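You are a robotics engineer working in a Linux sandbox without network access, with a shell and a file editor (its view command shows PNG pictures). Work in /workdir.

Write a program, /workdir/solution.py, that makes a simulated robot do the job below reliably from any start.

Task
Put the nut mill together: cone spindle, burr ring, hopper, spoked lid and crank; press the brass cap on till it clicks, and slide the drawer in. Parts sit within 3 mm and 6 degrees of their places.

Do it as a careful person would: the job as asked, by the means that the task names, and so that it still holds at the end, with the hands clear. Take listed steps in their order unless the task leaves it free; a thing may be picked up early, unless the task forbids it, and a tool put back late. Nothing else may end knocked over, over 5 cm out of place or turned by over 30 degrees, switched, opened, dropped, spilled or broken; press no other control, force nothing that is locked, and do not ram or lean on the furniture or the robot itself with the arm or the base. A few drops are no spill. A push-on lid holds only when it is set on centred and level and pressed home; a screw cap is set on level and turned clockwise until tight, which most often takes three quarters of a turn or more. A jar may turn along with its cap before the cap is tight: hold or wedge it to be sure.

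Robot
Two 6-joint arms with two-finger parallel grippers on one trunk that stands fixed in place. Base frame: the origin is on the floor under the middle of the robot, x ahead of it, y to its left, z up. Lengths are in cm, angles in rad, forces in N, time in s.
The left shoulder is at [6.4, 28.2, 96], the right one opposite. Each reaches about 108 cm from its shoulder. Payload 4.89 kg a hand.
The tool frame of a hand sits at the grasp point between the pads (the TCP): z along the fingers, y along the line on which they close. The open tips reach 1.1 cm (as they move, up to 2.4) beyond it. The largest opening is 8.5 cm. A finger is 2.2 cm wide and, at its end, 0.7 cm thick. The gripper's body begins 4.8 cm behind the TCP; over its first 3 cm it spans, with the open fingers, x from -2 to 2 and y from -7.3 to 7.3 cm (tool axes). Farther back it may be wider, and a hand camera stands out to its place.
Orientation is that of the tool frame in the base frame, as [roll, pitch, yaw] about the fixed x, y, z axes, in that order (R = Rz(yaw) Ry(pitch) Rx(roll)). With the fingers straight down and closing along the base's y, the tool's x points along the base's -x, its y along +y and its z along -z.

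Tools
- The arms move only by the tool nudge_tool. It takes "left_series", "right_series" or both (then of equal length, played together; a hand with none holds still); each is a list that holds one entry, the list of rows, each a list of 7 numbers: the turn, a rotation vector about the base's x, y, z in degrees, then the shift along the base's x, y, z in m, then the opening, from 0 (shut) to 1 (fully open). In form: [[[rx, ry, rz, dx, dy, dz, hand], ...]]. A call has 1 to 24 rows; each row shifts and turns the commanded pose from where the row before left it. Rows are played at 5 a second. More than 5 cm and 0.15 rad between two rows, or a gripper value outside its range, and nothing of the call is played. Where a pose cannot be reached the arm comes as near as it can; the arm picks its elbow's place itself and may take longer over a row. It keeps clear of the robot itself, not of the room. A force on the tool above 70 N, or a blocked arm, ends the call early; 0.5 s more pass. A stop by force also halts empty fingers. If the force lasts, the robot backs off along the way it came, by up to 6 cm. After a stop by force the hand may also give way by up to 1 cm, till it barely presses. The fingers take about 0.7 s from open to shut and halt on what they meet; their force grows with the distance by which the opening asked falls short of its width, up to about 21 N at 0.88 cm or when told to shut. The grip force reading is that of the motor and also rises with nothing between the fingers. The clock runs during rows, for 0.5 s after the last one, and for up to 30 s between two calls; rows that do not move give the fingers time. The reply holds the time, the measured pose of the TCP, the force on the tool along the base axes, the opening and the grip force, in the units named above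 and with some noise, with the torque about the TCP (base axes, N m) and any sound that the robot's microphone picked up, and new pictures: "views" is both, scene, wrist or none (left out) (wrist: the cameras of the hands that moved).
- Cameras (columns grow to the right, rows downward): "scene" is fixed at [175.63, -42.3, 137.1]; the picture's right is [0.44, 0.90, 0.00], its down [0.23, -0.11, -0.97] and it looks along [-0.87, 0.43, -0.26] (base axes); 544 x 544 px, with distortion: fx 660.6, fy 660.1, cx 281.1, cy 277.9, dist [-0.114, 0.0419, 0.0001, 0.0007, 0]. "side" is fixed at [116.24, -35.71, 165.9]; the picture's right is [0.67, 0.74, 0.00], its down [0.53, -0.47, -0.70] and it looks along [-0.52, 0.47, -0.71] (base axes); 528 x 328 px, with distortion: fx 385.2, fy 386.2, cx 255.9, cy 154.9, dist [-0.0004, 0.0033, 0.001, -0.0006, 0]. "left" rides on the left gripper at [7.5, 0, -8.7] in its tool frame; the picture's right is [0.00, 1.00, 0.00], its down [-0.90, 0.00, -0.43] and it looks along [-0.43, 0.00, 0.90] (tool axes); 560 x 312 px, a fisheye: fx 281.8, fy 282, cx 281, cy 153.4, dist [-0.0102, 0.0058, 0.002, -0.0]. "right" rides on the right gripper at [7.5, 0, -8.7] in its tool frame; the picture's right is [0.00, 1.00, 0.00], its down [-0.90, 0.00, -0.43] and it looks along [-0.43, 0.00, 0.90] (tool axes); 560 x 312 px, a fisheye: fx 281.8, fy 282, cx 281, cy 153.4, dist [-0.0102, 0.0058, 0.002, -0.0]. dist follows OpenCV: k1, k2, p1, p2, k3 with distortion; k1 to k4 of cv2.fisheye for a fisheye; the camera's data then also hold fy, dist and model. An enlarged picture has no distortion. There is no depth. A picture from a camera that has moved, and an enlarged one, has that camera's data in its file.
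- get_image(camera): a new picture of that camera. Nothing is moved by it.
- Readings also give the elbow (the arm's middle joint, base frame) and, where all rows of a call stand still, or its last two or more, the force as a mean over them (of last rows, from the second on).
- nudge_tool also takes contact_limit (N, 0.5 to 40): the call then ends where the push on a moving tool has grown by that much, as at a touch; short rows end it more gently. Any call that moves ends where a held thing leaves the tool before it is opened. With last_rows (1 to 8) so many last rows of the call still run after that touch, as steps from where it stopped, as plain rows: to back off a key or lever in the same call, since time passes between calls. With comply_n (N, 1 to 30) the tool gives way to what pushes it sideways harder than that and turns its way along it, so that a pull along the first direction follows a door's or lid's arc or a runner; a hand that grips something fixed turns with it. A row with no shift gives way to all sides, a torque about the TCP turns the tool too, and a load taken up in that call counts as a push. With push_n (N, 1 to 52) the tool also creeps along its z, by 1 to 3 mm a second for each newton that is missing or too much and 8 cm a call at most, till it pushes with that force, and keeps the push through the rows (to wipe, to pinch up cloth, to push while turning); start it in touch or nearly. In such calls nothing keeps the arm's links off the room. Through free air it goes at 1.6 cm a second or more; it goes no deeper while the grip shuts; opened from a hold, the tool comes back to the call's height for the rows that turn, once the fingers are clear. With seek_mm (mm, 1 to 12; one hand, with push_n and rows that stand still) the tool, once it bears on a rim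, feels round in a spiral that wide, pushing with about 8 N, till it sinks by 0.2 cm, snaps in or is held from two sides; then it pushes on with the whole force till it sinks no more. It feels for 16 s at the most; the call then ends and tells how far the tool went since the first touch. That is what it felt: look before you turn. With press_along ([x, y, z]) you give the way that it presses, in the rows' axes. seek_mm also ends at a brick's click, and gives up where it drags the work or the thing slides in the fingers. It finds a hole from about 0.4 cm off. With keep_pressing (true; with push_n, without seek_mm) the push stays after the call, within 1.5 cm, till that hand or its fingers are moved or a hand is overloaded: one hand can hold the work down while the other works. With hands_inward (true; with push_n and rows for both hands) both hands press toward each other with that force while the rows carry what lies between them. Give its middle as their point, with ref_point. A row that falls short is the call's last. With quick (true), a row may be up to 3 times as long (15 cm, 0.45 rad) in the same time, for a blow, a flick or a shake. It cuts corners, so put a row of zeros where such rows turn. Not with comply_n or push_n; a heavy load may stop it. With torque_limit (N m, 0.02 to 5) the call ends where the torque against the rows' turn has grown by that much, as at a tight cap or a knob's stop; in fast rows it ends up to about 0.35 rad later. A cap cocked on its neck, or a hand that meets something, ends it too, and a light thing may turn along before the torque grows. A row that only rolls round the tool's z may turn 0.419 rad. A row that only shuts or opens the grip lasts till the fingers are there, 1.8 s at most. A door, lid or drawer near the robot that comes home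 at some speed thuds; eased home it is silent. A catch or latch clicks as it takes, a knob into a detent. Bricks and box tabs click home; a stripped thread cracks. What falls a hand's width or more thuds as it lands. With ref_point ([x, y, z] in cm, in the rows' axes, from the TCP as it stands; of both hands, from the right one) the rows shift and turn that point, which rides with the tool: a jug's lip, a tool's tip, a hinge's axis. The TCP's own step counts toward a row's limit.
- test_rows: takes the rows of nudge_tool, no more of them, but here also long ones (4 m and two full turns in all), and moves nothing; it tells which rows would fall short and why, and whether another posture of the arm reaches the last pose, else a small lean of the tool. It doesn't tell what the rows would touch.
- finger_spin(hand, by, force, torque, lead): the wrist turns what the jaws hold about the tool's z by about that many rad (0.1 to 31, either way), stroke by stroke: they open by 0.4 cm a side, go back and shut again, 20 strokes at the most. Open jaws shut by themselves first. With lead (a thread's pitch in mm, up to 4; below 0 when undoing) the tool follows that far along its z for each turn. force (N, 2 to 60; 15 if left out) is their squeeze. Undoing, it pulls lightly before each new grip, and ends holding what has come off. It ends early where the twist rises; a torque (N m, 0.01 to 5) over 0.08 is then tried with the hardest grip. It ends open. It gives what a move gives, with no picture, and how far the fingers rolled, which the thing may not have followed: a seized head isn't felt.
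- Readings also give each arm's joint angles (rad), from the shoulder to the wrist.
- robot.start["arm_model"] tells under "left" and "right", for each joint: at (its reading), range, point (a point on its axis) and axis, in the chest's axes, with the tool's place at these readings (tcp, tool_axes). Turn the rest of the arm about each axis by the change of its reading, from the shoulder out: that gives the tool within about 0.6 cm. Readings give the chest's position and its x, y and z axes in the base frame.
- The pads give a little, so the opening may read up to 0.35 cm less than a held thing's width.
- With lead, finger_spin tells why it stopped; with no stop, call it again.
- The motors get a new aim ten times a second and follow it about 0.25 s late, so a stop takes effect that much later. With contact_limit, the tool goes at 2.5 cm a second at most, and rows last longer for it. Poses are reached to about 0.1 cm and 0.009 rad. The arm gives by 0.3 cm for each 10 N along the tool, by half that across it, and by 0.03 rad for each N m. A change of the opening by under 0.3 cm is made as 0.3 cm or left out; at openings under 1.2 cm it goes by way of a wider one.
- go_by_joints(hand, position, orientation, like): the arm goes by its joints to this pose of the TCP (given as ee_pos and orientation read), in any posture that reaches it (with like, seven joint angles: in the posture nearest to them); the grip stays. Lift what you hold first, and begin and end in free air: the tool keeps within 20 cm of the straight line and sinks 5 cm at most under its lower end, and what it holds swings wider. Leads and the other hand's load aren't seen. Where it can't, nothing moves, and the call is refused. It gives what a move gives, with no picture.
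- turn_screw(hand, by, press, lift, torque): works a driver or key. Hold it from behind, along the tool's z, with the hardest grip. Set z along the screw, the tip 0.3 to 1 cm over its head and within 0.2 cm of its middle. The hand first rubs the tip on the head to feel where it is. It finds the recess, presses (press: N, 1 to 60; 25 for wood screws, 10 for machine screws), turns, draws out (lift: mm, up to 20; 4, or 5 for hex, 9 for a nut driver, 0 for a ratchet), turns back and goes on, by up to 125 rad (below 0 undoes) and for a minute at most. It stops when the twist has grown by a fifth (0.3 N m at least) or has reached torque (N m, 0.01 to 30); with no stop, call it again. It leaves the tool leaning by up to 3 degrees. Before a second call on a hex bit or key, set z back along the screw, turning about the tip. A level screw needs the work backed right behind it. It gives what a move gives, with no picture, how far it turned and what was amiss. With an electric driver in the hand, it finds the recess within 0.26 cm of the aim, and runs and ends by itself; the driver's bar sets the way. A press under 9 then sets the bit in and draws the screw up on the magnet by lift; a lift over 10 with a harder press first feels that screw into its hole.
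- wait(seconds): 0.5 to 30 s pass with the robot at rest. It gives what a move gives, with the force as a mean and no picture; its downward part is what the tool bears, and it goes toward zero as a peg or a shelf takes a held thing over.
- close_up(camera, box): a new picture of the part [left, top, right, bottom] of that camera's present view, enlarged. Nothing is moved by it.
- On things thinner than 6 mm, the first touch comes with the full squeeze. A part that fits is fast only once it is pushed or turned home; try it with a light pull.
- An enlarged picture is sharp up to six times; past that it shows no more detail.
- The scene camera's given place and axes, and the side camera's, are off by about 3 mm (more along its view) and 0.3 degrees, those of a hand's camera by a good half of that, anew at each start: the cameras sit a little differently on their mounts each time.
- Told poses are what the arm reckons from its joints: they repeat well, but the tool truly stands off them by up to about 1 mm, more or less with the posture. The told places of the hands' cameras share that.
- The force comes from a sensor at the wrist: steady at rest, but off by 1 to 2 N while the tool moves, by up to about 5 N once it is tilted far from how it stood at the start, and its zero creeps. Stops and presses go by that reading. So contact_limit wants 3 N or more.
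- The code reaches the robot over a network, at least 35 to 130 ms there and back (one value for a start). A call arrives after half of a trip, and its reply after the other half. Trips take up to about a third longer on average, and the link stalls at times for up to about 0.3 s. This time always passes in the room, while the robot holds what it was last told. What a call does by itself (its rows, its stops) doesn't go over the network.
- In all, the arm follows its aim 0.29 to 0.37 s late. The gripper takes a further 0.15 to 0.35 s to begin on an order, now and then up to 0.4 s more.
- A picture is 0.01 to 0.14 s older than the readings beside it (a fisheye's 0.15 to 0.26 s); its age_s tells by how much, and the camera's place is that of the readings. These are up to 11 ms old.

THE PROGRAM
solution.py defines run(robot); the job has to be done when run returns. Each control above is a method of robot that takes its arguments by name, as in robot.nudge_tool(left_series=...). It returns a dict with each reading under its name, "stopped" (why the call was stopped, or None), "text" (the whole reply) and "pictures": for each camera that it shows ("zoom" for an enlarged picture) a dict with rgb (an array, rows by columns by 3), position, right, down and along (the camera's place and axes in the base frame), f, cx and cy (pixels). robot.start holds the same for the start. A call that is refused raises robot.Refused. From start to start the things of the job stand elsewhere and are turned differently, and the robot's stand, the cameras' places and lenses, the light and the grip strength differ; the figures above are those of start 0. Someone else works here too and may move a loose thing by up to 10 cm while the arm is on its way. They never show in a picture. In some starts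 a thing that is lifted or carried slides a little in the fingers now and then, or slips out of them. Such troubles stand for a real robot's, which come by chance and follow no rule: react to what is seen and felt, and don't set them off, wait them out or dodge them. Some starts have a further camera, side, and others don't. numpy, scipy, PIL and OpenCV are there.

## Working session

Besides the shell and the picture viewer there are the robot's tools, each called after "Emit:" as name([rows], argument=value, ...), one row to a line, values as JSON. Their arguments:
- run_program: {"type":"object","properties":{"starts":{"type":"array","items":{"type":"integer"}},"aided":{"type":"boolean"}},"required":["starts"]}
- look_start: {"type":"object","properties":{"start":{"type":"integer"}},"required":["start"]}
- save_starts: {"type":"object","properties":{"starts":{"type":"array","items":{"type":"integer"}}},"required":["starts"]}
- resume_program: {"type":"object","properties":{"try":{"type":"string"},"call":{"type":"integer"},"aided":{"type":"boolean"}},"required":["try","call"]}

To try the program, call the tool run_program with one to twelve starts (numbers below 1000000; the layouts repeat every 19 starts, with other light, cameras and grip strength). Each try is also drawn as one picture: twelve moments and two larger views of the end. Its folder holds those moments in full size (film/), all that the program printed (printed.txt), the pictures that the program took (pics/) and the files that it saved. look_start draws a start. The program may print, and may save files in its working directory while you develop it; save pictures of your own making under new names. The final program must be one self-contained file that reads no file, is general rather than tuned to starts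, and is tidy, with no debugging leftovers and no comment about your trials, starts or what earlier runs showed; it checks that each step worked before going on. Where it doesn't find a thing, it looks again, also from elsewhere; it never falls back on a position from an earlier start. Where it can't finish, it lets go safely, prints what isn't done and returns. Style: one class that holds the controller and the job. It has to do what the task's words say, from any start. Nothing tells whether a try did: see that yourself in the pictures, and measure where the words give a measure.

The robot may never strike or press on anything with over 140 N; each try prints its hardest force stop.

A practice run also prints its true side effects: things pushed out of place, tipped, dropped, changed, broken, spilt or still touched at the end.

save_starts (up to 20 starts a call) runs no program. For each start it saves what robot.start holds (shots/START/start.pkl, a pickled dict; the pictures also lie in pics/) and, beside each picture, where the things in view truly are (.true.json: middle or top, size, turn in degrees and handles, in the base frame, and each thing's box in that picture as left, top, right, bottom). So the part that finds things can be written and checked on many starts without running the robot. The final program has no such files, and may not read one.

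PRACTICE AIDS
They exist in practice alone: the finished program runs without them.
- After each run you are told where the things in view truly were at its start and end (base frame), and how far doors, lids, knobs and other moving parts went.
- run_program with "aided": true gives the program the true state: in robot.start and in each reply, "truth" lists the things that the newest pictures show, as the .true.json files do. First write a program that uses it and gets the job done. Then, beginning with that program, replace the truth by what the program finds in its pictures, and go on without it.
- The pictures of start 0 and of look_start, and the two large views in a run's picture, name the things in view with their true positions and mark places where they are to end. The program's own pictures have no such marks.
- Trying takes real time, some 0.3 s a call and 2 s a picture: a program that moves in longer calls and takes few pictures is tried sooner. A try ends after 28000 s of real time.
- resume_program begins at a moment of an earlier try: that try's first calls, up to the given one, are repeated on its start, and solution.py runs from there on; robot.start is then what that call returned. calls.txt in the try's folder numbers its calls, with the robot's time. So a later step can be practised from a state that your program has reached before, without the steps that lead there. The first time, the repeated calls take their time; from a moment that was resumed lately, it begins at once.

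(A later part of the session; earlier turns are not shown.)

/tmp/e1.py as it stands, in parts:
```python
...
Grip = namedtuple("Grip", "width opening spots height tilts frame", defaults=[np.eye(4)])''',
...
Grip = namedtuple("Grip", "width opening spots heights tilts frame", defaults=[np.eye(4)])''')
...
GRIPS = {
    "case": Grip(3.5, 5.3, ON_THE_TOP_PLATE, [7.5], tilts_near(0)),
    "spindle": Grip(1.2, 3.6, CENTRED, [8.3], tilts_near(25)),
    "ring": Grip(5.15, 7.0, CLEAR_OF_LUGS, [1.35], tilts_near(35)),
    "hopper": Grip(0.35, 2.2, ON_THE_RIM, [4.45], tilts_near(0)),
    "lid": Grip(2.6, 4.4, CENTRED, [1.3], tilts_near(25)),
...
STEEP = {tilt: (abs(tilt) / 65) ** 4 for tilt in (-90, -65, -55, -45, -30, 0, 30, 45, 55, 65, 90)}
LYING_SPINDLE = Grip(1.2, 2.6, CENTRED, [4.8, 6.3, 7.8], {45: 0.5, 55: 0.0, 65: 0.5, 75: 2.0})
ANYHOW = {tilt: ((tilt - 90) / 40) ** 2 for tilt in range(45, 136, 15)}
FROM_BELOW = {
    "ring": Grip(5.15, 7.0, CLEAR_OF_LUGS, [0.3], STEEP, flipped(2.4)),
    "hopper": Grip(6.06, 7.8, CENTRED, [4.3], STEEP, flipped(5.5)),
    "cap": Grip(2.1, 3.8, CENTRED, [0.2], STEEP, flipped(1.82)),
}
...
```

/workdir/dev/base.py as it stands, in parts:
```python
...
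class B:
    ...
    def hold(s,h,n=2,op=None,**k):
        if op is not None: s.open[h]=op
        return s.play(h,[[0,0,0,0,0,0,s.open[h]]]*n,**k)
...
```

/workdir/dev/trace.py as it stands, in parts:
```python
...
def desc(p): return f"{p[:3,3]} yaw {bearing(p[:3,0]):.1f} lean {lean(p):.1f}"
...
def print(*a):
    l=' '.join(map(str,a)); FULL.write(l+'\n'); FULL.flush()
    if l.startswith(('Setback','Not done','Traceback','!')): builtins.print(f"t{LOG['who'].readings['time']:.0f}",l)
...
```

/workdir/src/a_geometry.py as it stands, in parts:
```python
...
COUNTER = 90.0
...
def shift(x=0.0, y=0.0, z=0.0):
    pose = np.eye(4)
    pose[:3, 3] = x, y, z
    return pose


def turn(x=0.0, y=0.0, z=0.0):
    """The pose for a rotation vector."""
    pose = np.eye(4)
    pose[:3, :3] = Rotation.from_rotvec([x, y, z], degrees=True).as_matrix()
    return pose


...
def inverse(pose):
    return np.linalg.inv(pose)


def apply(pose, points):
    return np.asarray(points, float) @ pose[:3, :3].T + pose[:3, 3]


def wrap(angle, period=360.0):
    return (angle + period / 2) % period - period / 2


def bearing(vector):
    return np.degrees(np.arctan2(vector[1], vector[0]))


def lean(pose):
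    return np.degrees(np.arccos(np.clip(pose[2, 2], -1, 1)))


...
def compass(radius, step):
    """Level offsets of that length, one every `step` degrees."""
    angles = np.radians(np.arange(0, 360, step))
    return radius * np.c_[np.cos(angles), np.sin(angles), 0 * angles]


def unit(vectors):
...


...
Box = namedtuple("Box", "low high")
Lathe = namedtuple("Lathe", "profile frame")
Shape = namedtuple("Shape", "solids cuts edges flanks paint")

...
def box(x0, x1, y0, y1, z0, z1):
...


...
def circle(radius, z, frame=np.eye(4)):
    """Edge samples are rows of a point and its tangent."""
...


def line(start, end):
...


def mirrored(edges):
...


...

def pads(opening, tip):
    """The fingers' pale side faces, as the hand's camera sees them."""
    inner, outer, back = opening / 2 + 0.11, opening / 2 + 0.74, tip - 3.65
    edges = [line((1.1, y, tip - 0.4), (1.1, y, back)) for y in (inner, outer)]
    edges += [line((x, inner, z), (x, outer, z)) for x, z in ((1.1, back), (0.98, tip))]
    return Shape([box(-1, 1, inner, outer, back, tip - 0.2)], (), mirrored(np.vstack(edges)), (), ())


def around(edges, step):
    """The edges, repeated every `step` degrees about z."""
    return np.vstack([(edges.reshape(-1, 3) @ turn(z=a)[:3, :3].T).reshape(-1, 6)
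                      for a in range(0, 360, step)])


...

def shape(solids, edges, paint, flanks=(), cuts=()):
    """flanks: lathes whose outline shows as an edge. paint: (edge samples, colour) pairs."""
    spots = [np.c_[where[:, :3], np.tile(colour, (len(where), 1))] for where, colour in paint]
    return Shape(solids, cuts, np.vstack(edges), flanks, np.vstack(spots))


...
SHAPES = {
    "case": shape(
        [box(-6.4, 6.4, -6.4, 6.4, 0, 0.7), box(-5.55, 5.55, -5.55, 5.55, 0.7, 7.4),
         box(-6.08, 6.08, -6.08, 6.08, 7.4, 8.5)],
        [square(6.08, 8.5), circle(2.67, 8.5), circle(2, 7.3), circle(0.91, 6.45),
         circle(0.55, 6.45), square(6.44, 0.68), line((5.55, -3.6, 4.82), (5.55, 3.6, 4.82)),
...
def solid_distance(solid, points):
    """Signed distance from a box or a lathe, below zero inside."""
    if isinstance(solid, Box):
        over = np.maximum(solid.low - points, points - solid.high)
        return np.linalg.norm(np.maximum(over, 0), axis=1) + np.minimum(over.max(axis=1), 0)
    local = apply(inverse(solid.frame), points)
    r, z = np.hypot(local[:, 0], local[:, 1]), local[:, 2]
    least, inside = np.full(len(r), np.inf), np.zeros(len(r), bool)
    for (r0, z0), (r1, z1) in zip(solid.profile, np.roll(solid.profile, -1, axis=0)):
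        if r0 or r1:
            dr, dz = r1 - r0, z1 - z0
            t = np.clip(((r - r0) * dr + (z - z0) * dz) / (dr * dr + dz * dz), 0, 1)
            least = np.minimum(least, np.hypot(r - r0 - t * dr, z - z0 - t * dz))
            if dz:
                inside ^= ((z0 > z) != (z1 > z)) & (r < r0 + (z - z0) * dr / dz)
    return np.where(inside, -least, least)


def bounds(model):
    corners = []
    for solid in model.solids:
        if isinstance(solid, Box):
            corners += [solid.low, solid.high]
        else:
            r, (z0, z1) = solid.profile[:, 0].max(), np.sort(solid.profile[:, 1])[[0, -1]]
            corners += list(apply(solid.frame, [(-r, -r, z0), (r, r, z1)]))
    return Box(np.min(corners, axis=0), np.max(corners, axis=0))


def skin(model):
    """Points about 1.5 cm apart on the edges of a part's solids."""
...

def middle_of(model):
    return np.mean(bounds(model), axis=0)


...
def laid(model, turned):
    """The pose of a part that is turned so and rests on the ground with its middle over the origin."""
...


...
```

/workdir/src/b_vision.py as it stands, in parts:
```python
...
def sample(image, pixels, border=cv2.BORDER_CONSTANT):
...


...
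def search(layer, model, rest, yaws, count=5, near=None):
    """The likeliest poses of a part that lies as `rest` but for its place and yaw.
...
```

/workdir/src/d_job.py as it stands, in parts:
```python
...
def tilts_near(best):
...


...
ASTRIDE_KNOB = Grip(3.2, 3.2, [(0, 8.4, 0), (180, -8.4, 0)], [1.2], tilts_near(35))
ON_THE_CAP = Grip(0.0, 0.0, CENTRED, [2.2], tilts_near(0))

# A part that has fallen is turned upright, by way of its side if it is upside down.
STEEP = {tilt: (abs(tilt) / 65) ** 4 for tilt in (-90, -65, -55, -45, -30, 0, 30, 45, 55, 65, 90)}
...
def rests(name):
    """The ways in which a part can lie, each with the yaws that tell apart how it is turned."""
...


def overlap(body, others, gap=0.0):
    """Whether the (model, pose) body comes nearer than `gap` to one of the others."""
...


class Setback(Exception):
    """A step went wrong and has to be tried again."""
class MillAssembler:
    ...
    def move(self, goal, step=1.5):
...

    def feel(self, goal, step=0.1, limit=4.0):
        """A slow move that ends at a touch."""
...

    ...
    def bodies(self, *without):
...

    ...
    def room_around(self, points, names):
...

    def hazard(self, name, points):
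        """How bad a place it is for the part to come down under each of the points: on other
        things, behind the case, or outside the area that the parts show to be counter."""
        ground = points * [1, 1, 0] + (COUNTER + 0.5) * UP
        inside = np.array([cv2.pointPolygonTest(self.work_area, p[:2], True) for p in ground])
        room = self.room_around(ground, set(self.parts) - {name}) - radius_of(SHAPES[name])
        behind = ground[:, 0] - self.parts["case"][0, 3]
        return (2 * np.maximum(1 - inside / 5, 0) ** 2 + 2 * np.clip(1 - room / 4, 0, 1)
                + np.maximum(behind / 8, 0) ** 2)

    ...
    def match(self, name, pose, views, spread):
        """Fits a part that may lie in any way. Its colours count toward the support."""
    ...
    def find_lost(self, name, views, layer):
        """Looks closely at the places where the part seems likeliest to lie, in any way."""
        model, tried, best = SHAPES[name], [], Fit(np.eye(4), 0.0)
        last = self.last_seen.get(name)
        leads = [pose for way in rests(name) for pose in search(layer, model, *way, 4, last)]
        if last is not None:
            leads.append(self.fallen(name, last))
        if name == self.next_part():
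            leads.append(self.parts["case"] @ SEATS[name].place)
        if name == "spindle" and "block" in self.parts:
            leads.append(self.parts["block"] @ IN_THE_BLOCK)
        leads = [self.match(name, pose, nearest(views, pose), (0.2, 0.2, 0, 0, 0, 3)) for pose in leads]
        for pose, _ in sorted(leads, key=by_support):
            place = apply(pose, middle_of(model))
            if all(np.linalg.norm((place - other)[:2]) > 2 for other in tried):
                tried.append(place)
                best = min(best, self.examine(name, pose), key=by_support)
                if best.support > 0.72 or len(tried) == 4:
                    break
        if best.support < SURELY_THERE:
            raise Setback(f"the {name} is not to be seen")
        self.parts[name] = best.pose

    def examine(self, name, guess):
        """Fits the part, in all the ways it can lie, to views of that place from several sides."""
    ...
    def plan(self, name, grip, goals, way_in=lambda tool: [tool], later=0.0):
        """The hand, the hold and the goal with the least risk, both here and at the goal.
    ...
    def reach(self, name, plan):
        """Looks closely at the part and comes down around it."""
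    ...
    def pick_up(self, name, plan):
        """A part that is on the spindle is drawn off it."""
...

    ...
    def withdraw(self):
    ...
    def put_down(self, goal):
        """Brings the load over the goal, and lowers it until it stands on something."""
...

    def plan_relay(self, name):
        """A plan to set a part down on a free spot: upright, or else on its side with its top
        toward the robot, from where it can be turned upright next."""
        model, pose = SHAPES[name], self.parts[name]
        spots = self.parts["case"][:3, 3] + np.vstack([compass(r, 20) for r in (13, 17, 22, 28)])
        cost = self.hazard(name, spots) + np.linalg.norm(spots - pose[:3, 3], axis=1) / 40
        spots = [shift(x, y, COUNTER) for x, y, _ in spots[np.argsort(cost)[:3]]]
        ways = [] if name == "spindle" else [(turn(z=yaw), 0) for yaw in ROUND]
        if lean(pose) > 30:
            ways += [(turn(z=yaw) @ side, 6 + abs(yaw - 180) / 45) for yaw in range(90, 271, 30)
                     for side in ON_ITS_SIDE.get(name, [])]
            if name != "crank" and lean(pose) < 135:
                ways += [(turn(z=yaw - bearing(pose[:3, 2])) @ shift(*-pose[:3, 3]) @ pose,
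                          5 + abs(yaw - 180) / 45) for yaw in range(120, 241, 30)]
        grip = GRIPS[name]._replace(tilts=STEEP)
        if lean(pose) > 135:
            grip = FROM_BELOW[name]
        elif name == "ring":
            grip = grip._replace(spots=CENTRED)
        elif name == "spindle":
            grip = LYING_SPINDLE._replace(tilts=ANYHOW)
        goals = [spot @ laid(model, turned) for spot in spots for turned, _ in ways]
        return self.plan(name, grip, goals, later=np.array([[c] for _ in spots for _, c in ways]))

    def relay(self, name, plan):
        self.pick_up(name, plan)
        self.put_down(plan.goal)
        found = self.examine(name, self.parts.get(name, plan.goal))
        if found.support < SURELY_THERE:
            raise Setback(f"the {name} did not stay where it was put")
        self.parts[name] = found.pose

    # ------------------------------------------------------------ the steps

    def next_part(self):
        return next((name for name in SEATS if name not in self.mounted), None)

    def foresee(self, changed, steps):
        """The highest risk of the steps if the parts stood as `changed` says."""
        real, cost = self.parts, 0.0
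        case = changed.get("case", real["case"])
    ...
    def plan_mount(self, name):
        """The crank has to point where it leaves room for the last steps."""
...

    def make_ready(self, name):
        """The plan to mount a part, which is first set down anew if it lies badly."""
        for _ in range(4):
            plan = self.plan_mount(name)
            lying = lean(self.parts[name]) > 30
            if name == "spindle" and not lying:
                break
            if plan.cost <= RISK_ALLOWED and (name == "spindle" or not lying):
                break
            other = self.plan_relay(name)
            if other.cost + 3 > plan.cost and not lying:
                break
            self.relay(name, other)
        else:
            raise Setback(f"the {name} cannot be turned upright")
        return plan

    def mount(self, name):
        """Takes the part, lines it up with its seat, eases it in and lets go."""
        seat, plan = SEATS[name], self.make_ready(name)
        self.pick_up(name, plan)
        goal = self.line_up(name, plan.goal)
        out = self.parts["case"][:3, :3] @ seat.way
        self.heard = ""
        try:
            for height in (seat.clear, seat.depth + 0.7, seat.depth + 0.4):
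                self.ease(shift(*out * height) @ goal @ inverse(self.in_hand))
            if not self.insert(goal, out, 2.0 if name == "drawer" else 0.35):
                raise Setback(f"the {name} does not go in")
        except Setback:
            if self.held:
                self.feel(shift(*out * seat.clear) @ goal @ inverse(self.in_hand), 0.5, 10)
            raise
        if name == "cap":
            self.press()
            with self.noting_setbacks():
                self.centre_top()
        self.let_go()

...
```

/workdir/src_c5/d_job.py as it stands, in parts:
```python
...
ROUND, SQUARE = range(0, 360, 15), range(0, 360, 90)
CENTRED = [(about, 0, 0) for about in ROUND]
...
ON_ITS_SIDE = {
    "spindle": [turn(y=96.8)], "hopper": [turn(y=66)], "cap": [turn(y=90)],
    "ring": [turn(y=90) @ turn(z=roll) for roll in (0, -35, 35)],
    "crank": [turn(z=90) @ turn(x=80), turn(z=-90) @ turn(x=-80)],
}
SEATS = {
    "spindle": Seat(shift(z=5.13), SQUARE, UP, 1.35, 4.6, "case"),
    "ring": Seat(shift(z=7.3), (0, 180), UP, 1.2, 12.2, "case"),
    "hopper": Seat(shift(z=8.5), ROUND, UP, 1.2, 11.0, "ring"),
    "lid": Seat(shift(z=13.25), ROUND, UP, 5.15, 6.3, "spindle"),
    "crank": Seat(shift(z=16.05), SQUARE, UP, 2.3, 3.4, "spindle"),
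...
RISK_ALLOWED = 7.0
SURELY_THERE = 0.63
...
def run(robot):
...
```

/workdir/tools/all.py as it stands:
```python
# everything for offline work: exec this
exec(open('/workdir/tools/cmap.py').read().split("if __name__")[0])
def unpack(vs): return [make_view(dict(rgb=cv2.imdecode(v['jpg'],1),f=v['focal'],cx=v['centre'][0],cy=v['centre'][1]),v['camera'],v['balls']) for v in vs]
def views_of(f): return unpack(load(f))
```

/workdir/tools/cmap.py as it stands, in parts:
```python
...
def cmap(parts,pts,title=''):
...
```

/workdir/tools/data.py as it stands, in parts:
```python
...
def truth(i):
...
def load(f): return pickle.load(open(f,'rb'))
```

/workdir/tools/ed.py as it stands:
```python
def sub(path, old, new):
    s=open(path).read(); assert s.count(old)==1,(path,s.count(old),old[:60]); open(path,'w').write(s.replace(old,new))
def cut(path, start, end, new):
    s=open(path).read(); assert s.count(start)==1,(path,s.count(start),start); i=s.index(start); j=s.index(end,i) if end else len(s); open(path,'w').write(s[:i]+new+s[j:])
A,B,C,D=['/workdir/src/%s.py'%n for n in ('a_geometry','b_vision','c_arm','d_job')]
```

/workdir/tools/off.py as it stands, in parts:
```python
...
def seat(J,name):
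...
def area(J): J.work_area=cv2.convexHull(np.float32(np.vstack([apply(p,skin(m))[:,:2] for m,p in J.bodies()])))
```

```bash
cd /workdir; cat > /tmp/e2.py <<'E'
exec(open('/workdir/tools/ed.py').read())
cut(D,'''        for pose, _ in sorted(leads, key=by_support):''','''        if best.support < SURELY_THERE:''','''        for pose, support in sorted(leads, key=by_support):
            if len(tried) == 4 or best.support > max(support + 0.05, SURELY_THERE):
                break
            place = apply(pose, middle_of(model))
            if all(np.linalg.norm((place - other)[:2]) > 2 for other in tried):
                tried.append(place)
                best = min(best, self.examine(name, pose), key=by_support)
''')
E
python3 /tmp/e2.py
cat > /tmp/t4.py <<'E'
exec(open('/workdir/tools/all.py').read())
def show(J,n,p):
    T=J.parts[n]@p.hold; G=p.goal@p.hold
    return f"{p.hand} head {bearing(T[:3,1])+90:.0f}->{bearing(G[:3,1])+90:.0f} tilt {np.degrees(np.arcsin(T[2,0])):.0f}->{np.degrees(np.arcsin(G[2,0])):.0f} h {p.hold[2,3]:.1f} cost {p.cost:.1f} goal {desc(p.goal)}"
if __name__=='__main__':
  J=job(36,'/workdir/runs/024_start36/stock4.pkl'); area(J)
  for i in range(3):
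    t=time.time(); p=J.plan_mount('spindle'); print('mount',show(J,'spindle',p),round(time.time()-t))
    if p.cost<7: break
    t=time.time(); p=J.plan_relay('spindle'); print('relay',show(J,'spindle',p),round(time.time()-t))
    J.parts['spindle']=p.goal
E
timeout 550 python3 -u /tmp/t4.py
```

```text
mount right head 34->-80 tilt -83->0 h 0.0 cost inf goal [75.4  17.7  95.13] yaw 100.1 lean 0.0 1
relay left head 210->176 tilt 6->6 h 5.2 cost 8.7 goal [79.72 30.5  91.93] yaw 2.9 lean 96.9 1
mount left head 178->25 tilt -31->65 h 6.8 cost 2.3 goal [75.4  17.7  95.13] yaw 10.1 lean 0.0 1
```

```bash
cd /workdir; cat > /tmp/e3.py <<'E'
exec(open('/workdir/tools/ed.py').read())
sub(D,'''        return self.plan(name, grip, goals, later=np.array([[c] for _ in spots for _, c in ways]))
''','''        room = self.room_around(np.vstack([apply(goal, points) for goal in goals]), others)
        crowding = np.maximum(1 - room.reshape(len(goals), -1).min(axis=1) / 2.5, 0)
        later = np.resize([cost for _, cost in ways], len(goals)) + 20 * crowding ** 2
        return self.plan(name, grip, goals, later=later[:, None])
''')
sub(D,'''        model, pose = SHAPES[name], self.parts[name]
        spots =''','''        model, pose = SHAPES[name], self.parts[name]
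        points, others = skin(model), set(self.parts) - {name}
        spots =''')
sub(D,'np.argsort(cost)[:3]]]','np.argsort(cost)[:5]]]')
sub(D,'2 * np.clip(1 - room / 4, 0, 1)','2 * np.clip(1 - room / 4, 0, 1)')
E
python3 /tmp/e3.py; timeout 550 python3 -u /tmp/t4.py
```

```text
mount right head 34->-80 tilt -83->0 h 0.0 cost inf goal [75.4  17.7  95.13] yaw 100.1 lean 0.0 1
relay left head 212->178 tilt 22->22 h 4.5 cost 9.3 goal [66.01 11.88 91.93] yaw 2.9 lean 96.9 1
mount left head 178->25 tilt -41->55 h 7.1 cost 1.7 goal [75.4  17.7  95.13] yaw 10.1 lean 0.0 1
```

```bash
cd /workdir; cat > /tmp/t5.py <<'E'
exec(open('/workdir/tools/all.py').read())
import glob,re
out={}
for f in sorted(glob.glob('/workdir/runs/0*/stock1.pkl')):
    st=int(re.search(r'start(\d+)',f)[1]); d=os.path.dirname(f)
    S=load(f)
    if len(S)<5 or not os.path.exists(d+'/log.txt'): continue
    L=[l for l in open(d+'/log.txt') if re.match(r'\s+fit\d+ case',l)]
    txt=open(d+'/log.txt').read()
    m=re.search(r'PLAN spindle.*goal \[(.*?)\]',txt)
    if not m or len(S[0])<9: continue
    pre=txt[:m.start()]; c=re.findall(r'fit\d+ case sup [\d.]+ \[(.*?)\] yaw ([-\d.]+)',pre)[-1]
    p=[float(x) for x in c[0].split()]; yaw=float(c[1])
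    if 'PLAN case' not in pre:
        T=truth(st%19)['case']; yaw=bearing(T[:3,0])
    parts=dict(S[0]); parts['case']=shift(p[0],p[1],90)@turn(z=yaw)
    out[st%19]=(parts,S[1],S[4])
print(sorted(out)); pickle.dump(out,open('/workdir/tools/stands.pkl','wb'))
E
timeout 550 python3 -u /tmp/t5.py 2>&1 | tail -3; head -12 tools/data.py
```

```text
    st=int(re.search(r'start(\d+)',f)[1]); d=os.path.dirname(f)
                                             ^^
NameError: name 'os' is not defined. Did you forget to import 'os'?
import pickle,json,glob,numpy as np
NAMES={'nut mill case':'case','cone spindle':'spindle','burr ring':'ring','hopper':'hopper','spoked lid':'lid','crank':'crank','mill drawer':'drawer','brass cap':'cap'}
def Rz(a):
    a=np.radians(a);T=np.eye(4);T[:2,:2]=[[np.cos(a),-np.sin(a)],[np.sin(a),np.cos(a)]];return T
def topose(n,t):
    yaw=t['yaw']-(90 if n in('case','drawer','ring') else 0)
    T=Rz(yaw);T[:3,3]=t['centre'];T[2,3]=t['foot_top_z'][0]
    if n=='crank':T[:3,3]-=4.05*T[:3,0]
    if n=='drawer':T[:3,3]-=1.85*T[:3,0]
    return T
def truth(i):
    T={}
```

```bash
cd /workdir; sed -i 's/^import glob,re/import glob,re,os/' /tmp/t5.py; timeout 550 python3 -u /tmp/t5.py 2>&1 | tail -3; sed -n 12,30p tools/data.py
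```

```text
[0, 1, 2, 3, 4, 5, 6, 7, 8, 9, 10, 11, 12, 13, 14, 15, 16, 17, 18]
    T={}
    for f in glob.glob(f'/workdir/shots/{i%19}/pics/*.true.json'):
        for t in json.load(open(f))['things']:
            if t['name'] in NAMES: T[NAMES[t['name']]]=topose(NAMES[t['name']],t)
    T['block']=T['spindle'].copy();T['block'][2,3]=90
    return T
def load(f): return pickle.load(open(f,'rb'))
```

```bash
cd /workdir; cat > tools/mc.py <<'E'
# mc.py seed n [parts...]: random fallen poses -> does make_ready converge?
exec(open('/workdir/tools/all.py').read())
ST=load('/workdir/tools/stands.pkl')
def show(J,n,p):
    T=J.parts[n]@p.hold; G=p.goal@p.hold
    return f"{p.hand[0]} tilt {np.degrees(np.arcsin(T[2,0])):.0f}->{np.degrees(np.arcsin(G[2,0])):.0f} c {p.cost:.1f} ->lean {lean(p.goal):.0f}"
def scene(L,name,rng,wi=None):
    J=job(L); J.parts=dict(ST[L][0]); J.clutter=cKDTree(ST[L][1]); J.work_area=ST[L][2]
    for n in list(SEATS)[:list(SEATS).index(name)]:
        if n=='crank': J.parts[n]=J.plan_mount(n).goal; J.mounted.append(n)
        else: seat(J,n)
    a,b=J.parts[name][:3,3].copy(),J.parts['case'][:3,3]; R=rests(name); m=SHAPES[name]
    wi=rng.integers(len(R)) if wi is None else wi
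    while True:
        p=a+(b-a)*rng.uniform(0,0.9)+rng.normal(0,4,3)
        T=shift(p[0],p[1],90)@turn(z=rng.uniform(0,360))@R[wi][0]
        if J.room_around(apply(T,skin(m)),set(J.parts)-{name}).min()>0.1 and not overlap((m,T),J.bodies(name)) and cv2.pointPolygonTest(J.work_area,(p[0],p[1]),True)>-3: break
    J.parts[name]=T; return J
def trial(J,name):
    log=[]
    def relay(n,p):
        log.append('relay '+show(J,n,p))
        if np.isinf(p.cost): raise Setback('inf')
        J.parts[n]=p.goal; log.append(p.cost)
    J.relay=relay
    try: p=J.make_ready(name); log.append('mount '+show(J,name,p)); log.append(p.cost)
    except Setback as e: log.append(str(e)); log.append(np.inf)
    return max(x for x in log if not isinstance(x,str)),[x for x in log if isinstance(x,str)]
if __name__=='__main__' and len(sys.argv)>2:
    for k in range(int(sys.argv[1]),int(sys.argv[1])+int(sys.argv[2])):
        rng=np.random.default_rng(k); names=sys.argv[3:] or list(SEATS); name=names[k%len(names)]; L=int(rng.integers(19))
        J=scene(L,name,rng); T=J.parts[name]; t=time.time()
        gap=J.room_around(apply(T,skin(SHAPES[name])),set(J.parts)-{name}).min()
        c,log=trial(J,name)
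        print('BAD' if np.isinf(c) else 'hi ' if c>14 else 'ok ',k,L,name,'lean %.0f gap %.1f'%(lean(T),gap),' | '.join(log),'%.0fs'%(time.time()-t))
E
(timeout 560 python3 -u tools/mc.py 0 70 > /tmp/mc1.txt 2>&1 &) ; timeout 560 python3 -u tools/mc.py 70 70 > /tmp/mc2.txt 2>&1; cat /tmp/mc1.txt /tmp/mc2.txt | cut -c1-3 | sort | uniq -c;  cat /tmp/mc1.txt /tmp/mc2.txt | grep -v "^ok" | sort -k4,4 | cut -c1-220
```

```text
      1   r
      1 /wo
     11 BAD
      1 hi 
     55 ok 
BAD 19 11 cap lean 180 gap 0.1 relay r tilt -0->0 c inf ->lean 0 | inf 3s
BAD 26 16 cap lean 180 gap 1.5 relay r tilt -0->0 c inf ->lean 0 | inf 4s
BAD 5 12 cap lean 90 gap 0.9 relay r tilt nan->0 c inf ->lean 0 | inf 4s
BAD 89 16 cap lean 180 gap 1.3 relay r tilt -0->0 c inf ->lean 0 | inf 4s
BAD 18 16 crank lean 80 gap 0.5 relay r tilt 0->0 c inf ->lean 0 | inf 9s
BAD 76 10 drawer lean 0 gap 0.8 relay l tilt -30->-30 c 1.0 ->lean 0 | relay l tilt -30->-30 c 1.0 ->lean 0 | relay l tilt -30->-30 c 1.0 ->lean 0 | relay l tilt -30->-30 c 1.0 ->lean 0 | the drawer cannot be turned upri
BAD 79 2 hopper lean 66 gap 2.0 relay r tilt -66->0 c inf ->lean 0 | inf 1s
BAD 15 17 ring lean 90 gap 0.9 relay r tilt -55->0 c inf ->lean 0 | inf 1s
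BAD 78 13 ring lean 90 gap 1.2 relay r tilt -90->0 c inf ->lean 0 | inf 2s
BAD 77 1 spindle lean 97 gap 1.8 relay r tilt -83->-83 c inf ->lean 97 | inf 2s
BAD 84 12 spindle lean 97 gap 0.1 relay r tilt -83->-83 c inf ->lean 97 | inf 5s
hi  7 17 spindle lean 97 gap 0.3 relay l tilt 22->22 c 21.7 ->lean 97 | mount l tilt -40->55 c 1.7 ->lean 0 6s
/workdir/tools/mc.py:6: RuntimeWarning: invalid value encountered in arcsin
  return f"{p.hand[0]} tilt {np.degrees(np.arcsin(T[2,0])):.0f}->{np.degrees(np.arcsin(G[2,0])):.0f} c {p.cost:.1f} ->lean {lean(p.goal):.0f}"
```

```bash
cd /workdir; cat > /tmp/e4.py <<'E'
exec(open('/workdir/tools/ed.py').read())
cut(D,'''    def plan_relay(self, name):''','''    # ------------------------------------------------------------ the steps''','''    def crowding(self, name, poses):
        """For each pose of the part: 0 if it has room all round, 1 if it touches something."""
        points = np.array([apply(pose, skin(SHAPES[name])) for pose in poses])
        room = self.room_around(points, set(self.parts) - {name}).min(axis=1)
        return np.maximum(1 - room / 2.5, 0)

    def plan_relay(self, name):
        """A plan to set a part down on a free spot: upright, or else on its side with its top
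        toward the robot, from where it can be turned upright next, or else as it lies."""
        model, pose = SHAPES[name], self.parts[name]
        spots = self.parts["case"][:3, 3] + np.vstack([compass(r, 20) for r in (13, 17, 22, 28)])
        cost = self.hazard(name, spots) + np.linalg.norm(spots - pose[:3, 3], axis=1) / 40
        spots = [shift(x, y, COUNTER) for x, y, _ in spots[np.argsort(cost)[:5]]]
        ways = [] if name == "spindle" else [(turn(z=yaw), 0) for yaw in ROUND]
        if lean(pose) > 30:
            as_it_lies = turn(z=-bearing(pose[:3, 2])) @ shift(*-pose[:3, 3]) @ pose
            sides = [(side, 6) for side in ON_ITS_SIDE.get(name, [])]
            sides.append((as_it_lies, 5 if lean(pose) < 135 else 12))
            ways += [(turn(z=yaw) @ side, cost + abs(yaw - 180) / 45)
                     for yaw in range(90, 271, 30) for side, cost in sides]
        grip = GRIPS[name]._replace(tilts=STEEP)
        if lean(pose) > 135:
            grip = FROM_BELOW[name]
        elif name == "ring":
            grip = grip._replace(spots=CENTRED)
        elif name == "spindle":
            grip = LYING_SPINDLE._replace(tilts=ANYHOW)
        goals = [spot @ laid(model, turned) for spot in spots for turned, _ in ways]
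        later = np.resize([cost for _, cost in ways], len(goals))
        return self.plan(name, grip, goals, later=(later + 20 * self.crowding(name, goals) ** 2)[:, None])

    def plan_shove(self, name):
        """A plan to push a part with the shut fingers to where it has more room."""
        pose, plans = self.parts[name], []
        middle = apply(pose, middle_of(SHAPES[name]))
        extent = apply(pose, skin(SHAPES[name])) - middle
        for way in compass(1, 15):
            crowding = self.crowding(name, [shift(*way * far) @ pose for far in range(7)])
            x, y, _ = middle + way * ((extent @ way).min() - 1.6)
            grip = BEHIND._replace(frame=inverse(pose) @ shift(x, y, COUNTER))
            later = 20 * (crowding[-1] + 3 * max(crowding.max() - max(crowding[0], 0.8), 0))
            later += 2 * self.hazard(name, (middle + 6 * way)[None])[0]
            plans.append(self.plan(name, grip, [shift(*7 * way) @ pose], later=later,
                                   way_in=lambda tool: [shift(*-far * way) @ tool for far in (0, 2, 4)]))
        return min(plans, key=lambda plan: plan.cost)

    def locate(self, name, guess):
        found = self.examine(name, guess)
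        if found.support < SURELY_THERE:
            raise Setback(f"the {name} did not stay where it was put")
        self.parts[name] = found.pose

    def relay(self, name, plan):
        self.pick_up(name, plan)
        self.put_down(plan.goal)
        self.locate(name, self.parts.get(name, plan.goal))

    def shove(self, name, plan):
        self.reach(name, plan)
        self.disturbed.add(name)
        start = self.aim
        self.feel(plan.goal @ plan.hold, 0.2, 6)
        way = (self.aim - start)[:3, 3]
        self.parts[name] = shift(*way - unit(way)) @ self.parts[name]
        self.move(shift(*-unit(way)) @ self.aim, 0.5)
        self.withdraw()
        self.locate(name, self.parts[name])

''')
sub(D,'''ON_THE_CAP = Grip(0.0, 0.0, CENTRED, [2.2], tilts_near(0))
''','''ON_THE_CAP = Grip(0.0, 0.0, CENTRED, [2.2], tilts_near(0))
BEHIND = Grip(0.0, 0.0, [(a, x, 0) for a in range(0, 360, 30) for x in (-0.6, 0.6)], [0.3], tilts_near(0))
''')
cut(D,'''    def make_ready(self, name):''','''    def mount(self, name):''','''    def make_ready(self, name):
        """The plan to mount a part, which is first moved or turned over if it lies badly."""
        for _ in range(6):
            plan, lying = self.plan_mount(name), lean(self.parts[name]) > 30
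            cost = np.inf if lying and name != "spindle" else plan.cost
            if cost <= RISK_ALLOWED or (name == "spindle" and not lying):
                return plan
            relay = self.plan_relay(name)
            if cost < max(relay.cost + 3, self.foresee({name: relay.goal}, [name]) + 1):
                return plan
            if np.isfinite(relay.cost):
                self.relay(name, relay)
            else:
                self.shove(name, self.plan_shove(name))
        raise Setback(f"the {name} cannot be got into a good grip")

''')
E
python3 /tmp/e4.py
python3 - <<'E'
s=open('/workdir/tools/mc.py').read()
s=s.replace("    J.relay=relay\n","""    J.relay=relay
    def shove(n,p):
        log.append('SHOVE '+show(J,n,p)+str((p.goal-J.parts[n])[:2,3]))
        if np.isinf(p.cost): raise Setback('inf')
        J.parts[n]=shift(*(p.goal-J.parts[n])[:3,3]*6/7)@J.parts[n]; log.append(p.cost)
    J.shove=shove
""").replace("np.arcsin(T[2,0])","np.arcsin(T[2,0]*.99999)")
s=s.replace("for k in range(int(sys.argv[1]),int(sys.argv[1])+int(sys.argv[2])):","for k in ([int(x) for x in sys.argv[1].split(',')] if ',' in sys.argv[1] else range(int(sys.argv[1]),int(sys.argv[1])+int(sys.argv[2]))):")
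open('/workdir/tools/mc.py','w').write(s)
E
(timeout 560 python3 -u tools/mc.py 19,26,5,89,18,76 0 > /tmp/mc1.txt 2>&1 &) ; timeout 560 python3 -u tools/mc.py 79,15,78,77,84,7 0 > /tmp/mc2.txt 2>&1; sleep 45; cat /tmp/mc1.txt /tmp/mc2.txt | cut -c1-330
```

```text
hi  19 11 cap lean 180 gap 0.1 relay l tilt 55->55 c 16.6 ->lean 180 | relay r tilt 55->-35 c 10.0 ->lean 90 | relay l tilt 0->0 c 11.5 ->lean 90 | relay l tilt 60->-30 c 2.8 ->lean 0 | mount r tilt 25->25 c 2.7 ->lean 0 59s
hi  26 16 cap lean 180 gap 1.5 relay l tilt 30->30 c 14.8 ->lean 180 | relay r tilt 55->-35 c 10.7 ->lean 90 | relay l tilt 60->-30 c 2.8 ->lean 0 | mount l tilt 25->25 c 2.7 ->lean 0 37s
hi  5 12 cap lean 90 gap 0.9 SHOVE l tilt -12->-12 c 16.4 ->lean 90[7. 0.] | relay l tilt -34->55 c 3.7 ->lean 0 | mount l tilt 25->25 c 2.7 ->lean 0 69s
hi  89 16 cap lean 180 gap 1.3 relay l tilt -30->-30 c 15.1 ->lean 180 | relay r tilt 55->-35 c 10.7 ->lean 90 | relay l tilt 60->-30 c 2.8 ->lean 0 | mount l tilt 25->25 c 2.7 ->lean 0 38s
hi  18 16 crank lean 80 gap 0.5 SHOVE l tilt 0->0 c 45.5 ->lean 80[7. 0.] | relay l tilt 33->-45 c 4.0 ->lean 0 | mount l tilt 25->25 c 5.4 ->lean 0 66s
BAD 76 10 drawer lean 0 gap 0.8 relay l tilt -30->-30 c 1.0 ->lean 0 | relay l tilt -30->-30 c 1.0 ->lean 0 | relay l tilt -30->-30 c 1.0 ->lean 0 | relay l tilt -30->-30 c 1.0 ->lean 0 | relay l tilt -30->-30 c 1.0 ->lean 0 | relay l tilt -30->-30 c 1.0 ->lean 0 | the drawer cannot be got into a good grip 74s
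ok  79 2 hopper lean 66 gap 2.0 SHOVE r tilt -12->-12 c 3.4 ->lean 66[-6.06 -3.5 ] | relay r tilt 10->-55 c 1.5 ->lean 0 | mount l tilt -25->-25 c 3.0 ->lean 0 46s
BAD 15 17 ring lean 90 gap 0.9 SHOVE r tilt -55->-55 c inf ->lean 90[7. 0.] | inf 39s
hi  78 13 ring lean 90 gap 1.2 SHOVE l tilt 12->12 c 40.0 ->lean 90[ 6.06 -3.5 ] | SHOVE l tilt 45->45 c 48.4 ->lean 90[ 6.06 -3.5 ] | relay r tilt 0->0 c 9.6 ->lean 90 | relay l tilt 60->-30 c 1.1 ->lean 0 | mount r tilt 35->35 c 2.0 ->lean 0 199s
ok  77 1 spindle lean 97 gap 1.8 SHOVE l tilt -12->-12 c 13.3 ->lean 97[-7.  0.] | relay l tilt -7->-7 c 12.0 ->lean 97 | mount r tilt -31->65 c 2.6 ->lean 0 39s
hi  84 12 spindle lean 97 gap 0.1 SHOVE l tilt -12->-12 c 18.4 ->lean 97[-6.06 -3.5 ] | mount l tilt -42->55 c 1.5 ->lean 0 63s
hi  7 17 spindle lean 97 gap 0.3 relay l tilt 22->22 c 21.7 ->lean 97 | mount l tilt -40->55 c 1.7 ->lean 0 9s
```

```bash
cd /workdir; cat > /tmp/t6.py <<'E'
import sys; sys.argv=sys.argv[:1]
exec(open('/workdir/tools/mc.py').read())
ims=[]
for k in (76,15,78,18):
    rng=np.random.default_rng(k); names=list(SEATS); name=names[k%7]; L=int(rng.integers(19)); J=scene(L,name,rng)
    ims.append(cmap(J.parts,J.clutter.data,str(k)))
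    if k==76: print(J.plan_mount(name).cost)
cv2.imwrite('/tmp/m.png',np.vstack([np.hstack(ims[i:i+2]) for i in range(0,len(ims),2)]))
import cProfile,pstats
cProfile.run('J.plan_shove(name)','/tmp/prof'); pstats.Stats('/tmp/prof').sort_stats('cumtime').print_stats(16)
E
timeout 550 python3 -u /tmp/t6.py 2>&1 | cut -c1-130 | tail -26
```

```text
Thu Dec 24 21:21:11 2026    /tmp/prof

         816198 function calls in 15.509 seconds

   Ordered by: cumulative time
   List reduced from 200 to 16 due to restriction <16>

   ncalls  tottime  percall  cumtime  percall filename:lineno(function)
        1    0.000    0.000   15.509   15.509 {built-in method builtins.exec}
        1    0.000    0.000   15.509   15.509 <string>:1(<module>)
        1    0.008    0.008   15.509   15.509 <string>:681(plan_shove)
       24    0.028    0.001   14.726    0.614 <string>:537(plan)
       82    0.017    0.000   13.192    0.161 <string>:547(worst)
       82    0.042    0.001   13.172    0.161 <string>:211(risk)
       82    2.159    0.026   12.980    0.158 <string>:201(clearance)
     1088    0.871    0.001   10.417    0.010 <string>:282(distance)
     3286    3.118    0.001    8.147    0.002 <string>:225(solid_distance)
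    17189    4.234    0.000    4.234    0.000 {method 'reduce' of 'numpy.ufunc' objects}
     4334    0.017    0.000    2.934    0.001 {method 'max' of 'numpy.ndarray' objects}
    14584    1.272    0.000    1.301    0.000 <string>:45(apply)
       24    0.017    0.001    0.940    0.039 <string>:88(holds_on)
     4608    0.104    0.000    0.911    0.000 <string>:78(hold_for)
```

View /tmp/m.png

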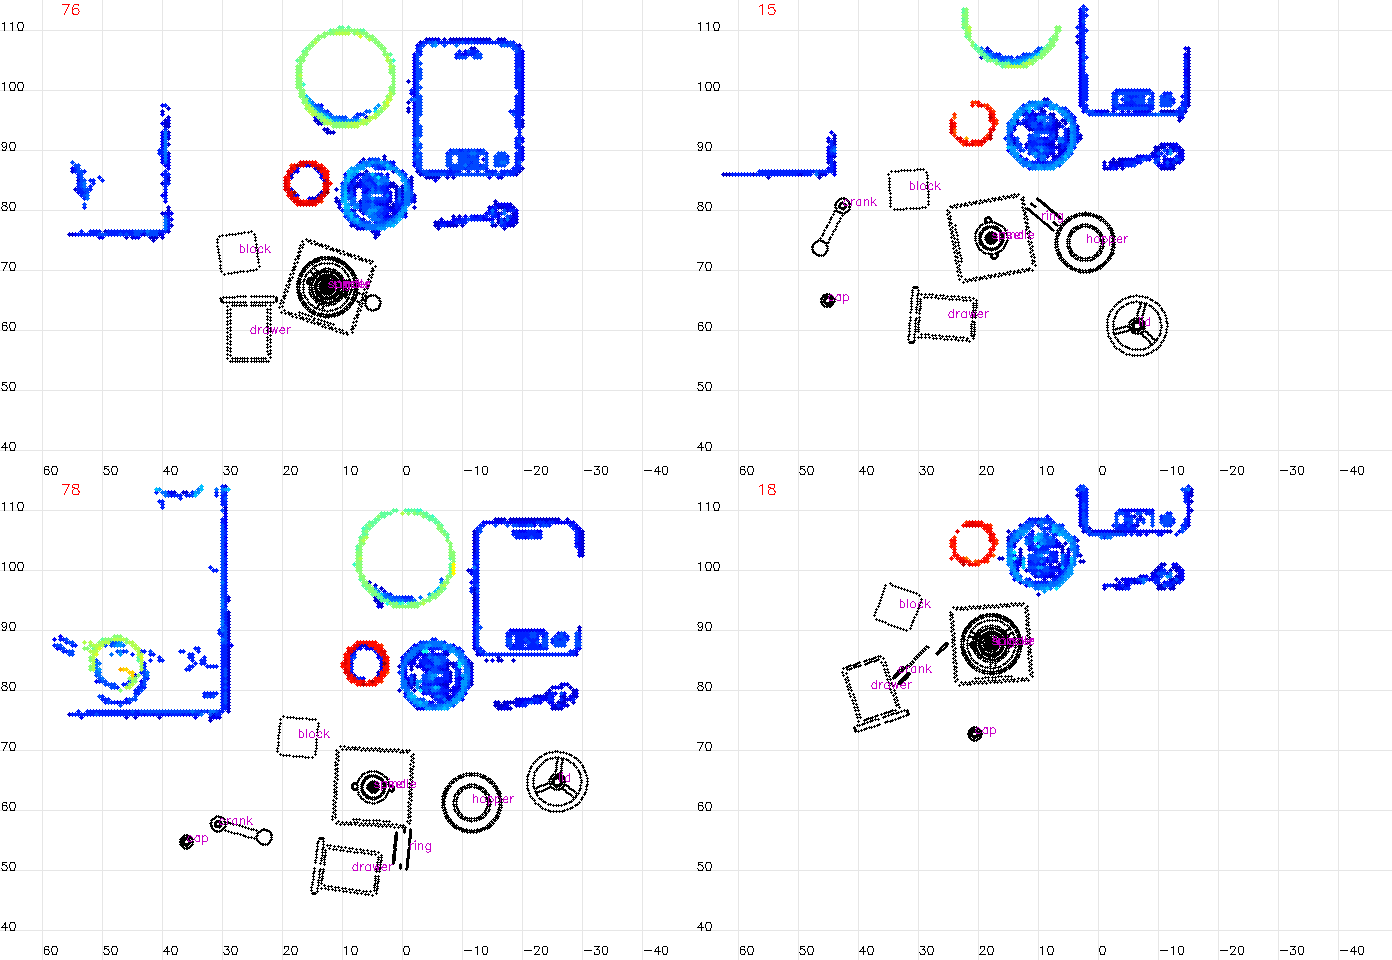

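```bash
cd /workdir; cat > /tmp/e5.py <<'E'
exec(open('/workdir/tools/ed.py').read())
import re,glob
cut(A,'def bounds(model):','def middle_of(model):','')
sub(A,'Shape = namedtuple("Shape", "solids cuts edges flanks paint")','Shape = namedtuple("Shape", "solids cuts edges flanks paint bounds skin")')
cut(A,'def pads(opening, tip):','def around(edges, step):','')
cut(A,'def shape(solids, edges','LUG = ','''def bounds_of(solids):
    corners = []
    for solid in solids:
        if isinstance(solid, Box):
            corners += [solid.low, solid.high]
        else:
            r, (z0, z1) = solid.profile[:, 0].max(), np.sort(solid.profile[:, 1])[[0, -1]]
            corners += list(apply(solid.frame, [(-r, -r, z0), (r, r, z1)]))
    return Box(np.min(corners, axis=0), np.max(corners, axis=0))


def skin_of(solids):
    """Points about 1.5 cm apart on the edges of the solids."""
    points = []
    for solid in solids:
        if isinstance(solid, Box):
            ticks = [np.linspace(a, b, int((b - a) / 1.5) + 2) for a, b in zip(*solid)]
            grid = np.stack(np.meshgrid(*ticks), axis=-1).reshape(-1, 3)
            points += list(grid[((grid == solid.low) | (grid == solid.high)).sum(axis=1) >= 2])
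        else:
            points += [p for r, z in solid.profile if r for p in circle(r, z, solid.frame)[::3, :3]]
    return np.array(points)[np.unique(np.round(points), axis=0, return_index=True)[1]]


def shape(solids, edges, paint=(), flanks=(), cuts=()):
    """flanks: lathes whose outline shows as an edge. paint: (edge samples, colour) pairs."""
    spots = np.array([(*sample[:3], *colour) for where, colour in paint for sample in where])
    return Shape(solids, cuts, np.vstack(edges), flanks, spots, bounds_of(solids), skin_of(solids))


def pads(opening, tip):
    """The fingers' pale side faces, as the hand's camera sees them."""
    inner, outer, back = opening / 2 + 0.11, opening / 2 + 0.74, tip - 3.65
    edges = [line((1.1, y, tip - 0.4), (1.1, y, back)) for y in (inner, outer)]
    edges += [line((x, inner, z), (x, outer, z)) for x, z in ((1.1, back), (0.98, tip))]
    return shape([box(-1, 1, inner, outer, back, tip - 0.2)], [mirrored(np.vstack(edges))])


''')
sub(A,'''        over = np.maximum(solid.low - points, points - solid.high)
        return np.linalg.norm(np.maximum(over, 0), axis=1) + np.minimum(over.max(axis=1), 0)
''','''        over = [np.maximum(low - at, at - high) for at, low, high in zip(points.T, *solid)]
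        outside = np.sqrt(sum(np.maximum(part, 0) ** 2 for part in over))
        return outside + np.minimum(np.maximum.reduce(over), 0)
''')
for f in [A,B,C,D]+glob.glob('/workdir/tools/*.py')+glob.glob('/workdir/dev/*.py'):
    s=open(f).read(); t=re.sub(r'(?<![\w.])(bounds|skin)\((model|m|SHAPES\[[\w.]+\])\)',r'\2.\1',s)
    if t!=s: open(f,'w').write(t)
sub(D,'''        ways = [] if name == "spindle" else [(turn(z=yaw), 0) for yaw in ROUND]
''','''        seats = np.array([bearing(goal[:3, 0]) for goal in self.goals(name)])
        ways = [(turn(z=yaw), np.abs(wrap(yaw - seats)).min() / 45) for yaw in ROUND if name != "spindle"]
''')
sub(D,'''        for way in compass(1, 15):
            crowding''','''        for way in compass(1, 20):
            crowding''')
E
python3 /tmp/e5.py; grep -n "skin(\|bounds(" src/*.py; timeout 550 python3 -u /tmp/t6.py 2>&1 | cut -c1-130 | tail -26|head -20;  timeout 560 python3 -u tools/mc.py 76,79,26 0 | cut -c1-300
```

```text
Thu Dec 24 21:21:56 2026    /tmp/prof

         460427 function calls in 7.532 seconds

   Ordered by: cumulative time
   List reduced from 180 to 16 due to restriction <16>

   ncalls  tottime  percall  cumtime  percall filename:lineno(function)
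        1    0.000    0.000    7.532    7.532 {built-in method builtins.exec}
        1    0.000    0.000    7.532    7.532 <string>:1(<module>)
        1    0.006    0.006    7.532    7.532 <string>:682(plan_shove)
       18    0.020    0.001    7.350    0.408 <string>:537(plan)
       58    0.011    0.000    6.352    0.110 <string>:547(worst)
       58    0.033    0.001    6.340    0.109 <string>:211(risk)
       58    1.665    0.029    6.205    0.107 <string>:201(clearance)
      788    0.607    0.001    4.117    0.005 <string>:283(distance)
     2397    1.678    0.001    2.726    0.001 <string>:249(solid_distance)
     8653    0.845    0.000    0.859    0.000 <string>:45(apply)
       18    0.011    0.001    0.595    0.033 <string>:88(holds_on)
     3456    0.068    0.000    0.577    0.000 <string>:78(hold_for)
BAD 76 10 drawer lean 0 gap 0.8 relay l tilt -30->-30 c 1.2 ->lean 0 | relay l tilt -30->-30 c 1.2 ->lean 0 | relay l tilt -30->-30 c 1.2 ->lean 0 | relay l tilt -30->-30 c 1.2 ->lean 0 | relay l tilt -30->-30 c 1.2 ->lean 0 | relay l tilt -30->-30 c 1.2 ->lean 0 | the drawer cannot be got into a go
ok  79 2 hopper lean 66 gap 2.0 SHOVE r tilt -12->-12 c 3.4 ->lean 66[-5.36 -4.5 ] | relay r tilt 10->-55 c 1.5 ->lean 0 | mount l tilt -25->-25 c 3.0 ->lean 0 13s
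hi  26 16 cap lean 180 gap 1.5 relay l tilt 30->30 c 14.8 ->lean 180 | relay r tilt 55->-35 c 10.7 ->lean 90 | relay l tilt 60->-30 c 2.9 ->lean 0 | mount l tilt 25->25 c 2.7 ->lean 0 15s
```

```bash
cd /workdir; cat > /tmp/t7.py <<'E'
import sys; sys.argv=sys.argv[:1]
exec(open('/workdir/tools/mc.py').read())
k=76
rng=np.random.default_rng(k); names=list(SEATS); name=names[k%7]; L=int(rng.integers(19)); J=scene(L,name,rng)
print(desc(J.parts['case']),desc(J.parts[name]),desc(J.parts['crank']),J.plan_mount(name).cost)
p=J.plan_relay(name); print(desc(p.goal)); J.parts[name]=p.goal; print(J.plan_mount(name).cost)
J.parts[name]=ST[L][0][name]; print(J.plan_mount(name).cost)
E
timeout 550 python3 -u /tmp/t7.py; grep -H "PLAN drawer\|PLAN crank\|PLAN case" runs/0*_start{10,29}/log.txt | cut -c1-200
```

```text
[67.15 12.45 90.  ] yaw 161.0 lean 0.0 [59.36 25.49 90.  ] yaw 0.7 lean 0.0 [ 67.15  12.45 106.05] yaw -109.0 lean 0.0 inf
[54.77 35.76 90.  ] yaw 150.0 lean 0.0
inf
3.91041961087316
runs/022_start29/log.txt:PLAN crank t552 left head 85->70 tilt 25->25 cost 2.6 goal [ 66.92  12.27 106.09] yaw -110.1 lean 0.0
runs/022_start29/log.txt:PLAN drawer t923 right head -12->-20 tilt 25->25 cost 4.0 goal [62.27 14.31 91.26] yaw 160.3 lean 0.0
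runs/022_start29/log.txt:PLAN drawer t1179 right head -13->-19 tilt 25->25 cost 4.0 goal [62.18 13.97 91.14] yaw 160.6 lean 0.0
runs/022_start29/log.txt:PLAN drawer t1269 right head -20->-20 tilt 45->45 cost 0.7 goal [67.6  12.25 90.92] yaw 160.2 lean 0.0grep: runs/0*_start10/log.txt: No such file or directory
```

```bash
cd /workdir; cat > /tmp/e6.py <<'E'
exec(open('/workdir/tools/ed.py').read())
cut(D,'''    def plan_relay(self, name):''','''        if lean(pose) > 30:
            as_it_lies''','''    def free_spots(self, name):
        """A few free places near the part, from which it could well be mounted."""
        places = self.parts["case"][:3, 3] + np.vstack([compass(r, 20) for r in (13, 17, 22, 28)])
        costs = self.hazard(name, places)
        costs += np.linalg.norm(places - self.parts[name][:3, 3], axis=1) / 40
        seated, options = turn(z=bearing(self.goals(name)[0][:3, 0])), []
        for _ in range(10):
            place, cost = places[costs.argmin()], costs.min()
            costs[np.linalg.norm(places - place, axis=1) < 5.5] = np.inf
            spot = shift(*place[:2], COUNTER)
            options.append((cost + min(self.foresee({name: spot @ seated}, [name]), 20) / 4, spot))
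        return [spot for _, spot in sorted(options, key=lambda option: option[0])[:4]]

    def plan_relay(self, name):
        """A plan to set a part down on a free spot: upright, or else on its side with its top
        toward the robot, from where it can be turned upright next, or else as it lies."""
        model, pose, spots = SHAPES[name], self.parts[name], self.free_spots(name)
        seats = np.array([bearing(goal[:3, 0]) for goal in self.goals(name)])
        ways = [(turn(z=yaw), np.abs(wrap(yaw - seats)).min() / 45) for yaw in ROUND if name != "spindle"]
''')
E
python3 /tmp/e6.py; timeout 550 python3 -u /tmp/t7.py; (timeout 500 python3 -u tools/mc.py 200 35 > /tmp/mc1.txt 2>&1 &) ; timeout 500 python3 -u tools/mc.py 235 35 > /tmp/mc2.txt 2>&1; sleep 20; cat /tmp/mc1.txt /tmp/mc2.txt | cut -c1-3 | sort | uniq -c;  cat /tmp/mc1.txt /tmp/mc2.txt | grep -v "^ok" | sort -k4,4 | cut -c1-300
```

```text
[67.15 12.45 90.  ] yaw 161.0 lean 0.0 [59.36 25.49 90.  ] yaw 0.7 lean 0.0 [ 67.15  12.45 106.05] yaw -109.0 lean 0.0 inf
[57.77 30.57 90.  ] yaw 150.0 lean 0.0
inf
3.91041961087316
      1 BAD
      1 hi 
     21 ok 
BAD 243 17 cap lean 180 gap 1.3 relay l tilt -30->-30 c 14.8 ->lean 180 | relay l tilt -30->-30 c 14.7 ->lean 180 | relay l tilt -30->-30 c 14.7 ->lean 180 | relay l tilt -30->-30 c 14.7 ->lean 180 | relay l tilt -30->-30 c 14.7 ->lean 180 | relay l tilt -30->-30 c 14.7 ->lean 180 | the cap cannot b
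hi  210 5 spindle lean 97 gap 1.2 relay l tilt 8->8 c 15.5 ->lean 97 | mount r tilt -40->55 c 2.2 ->lean 0 28s
```

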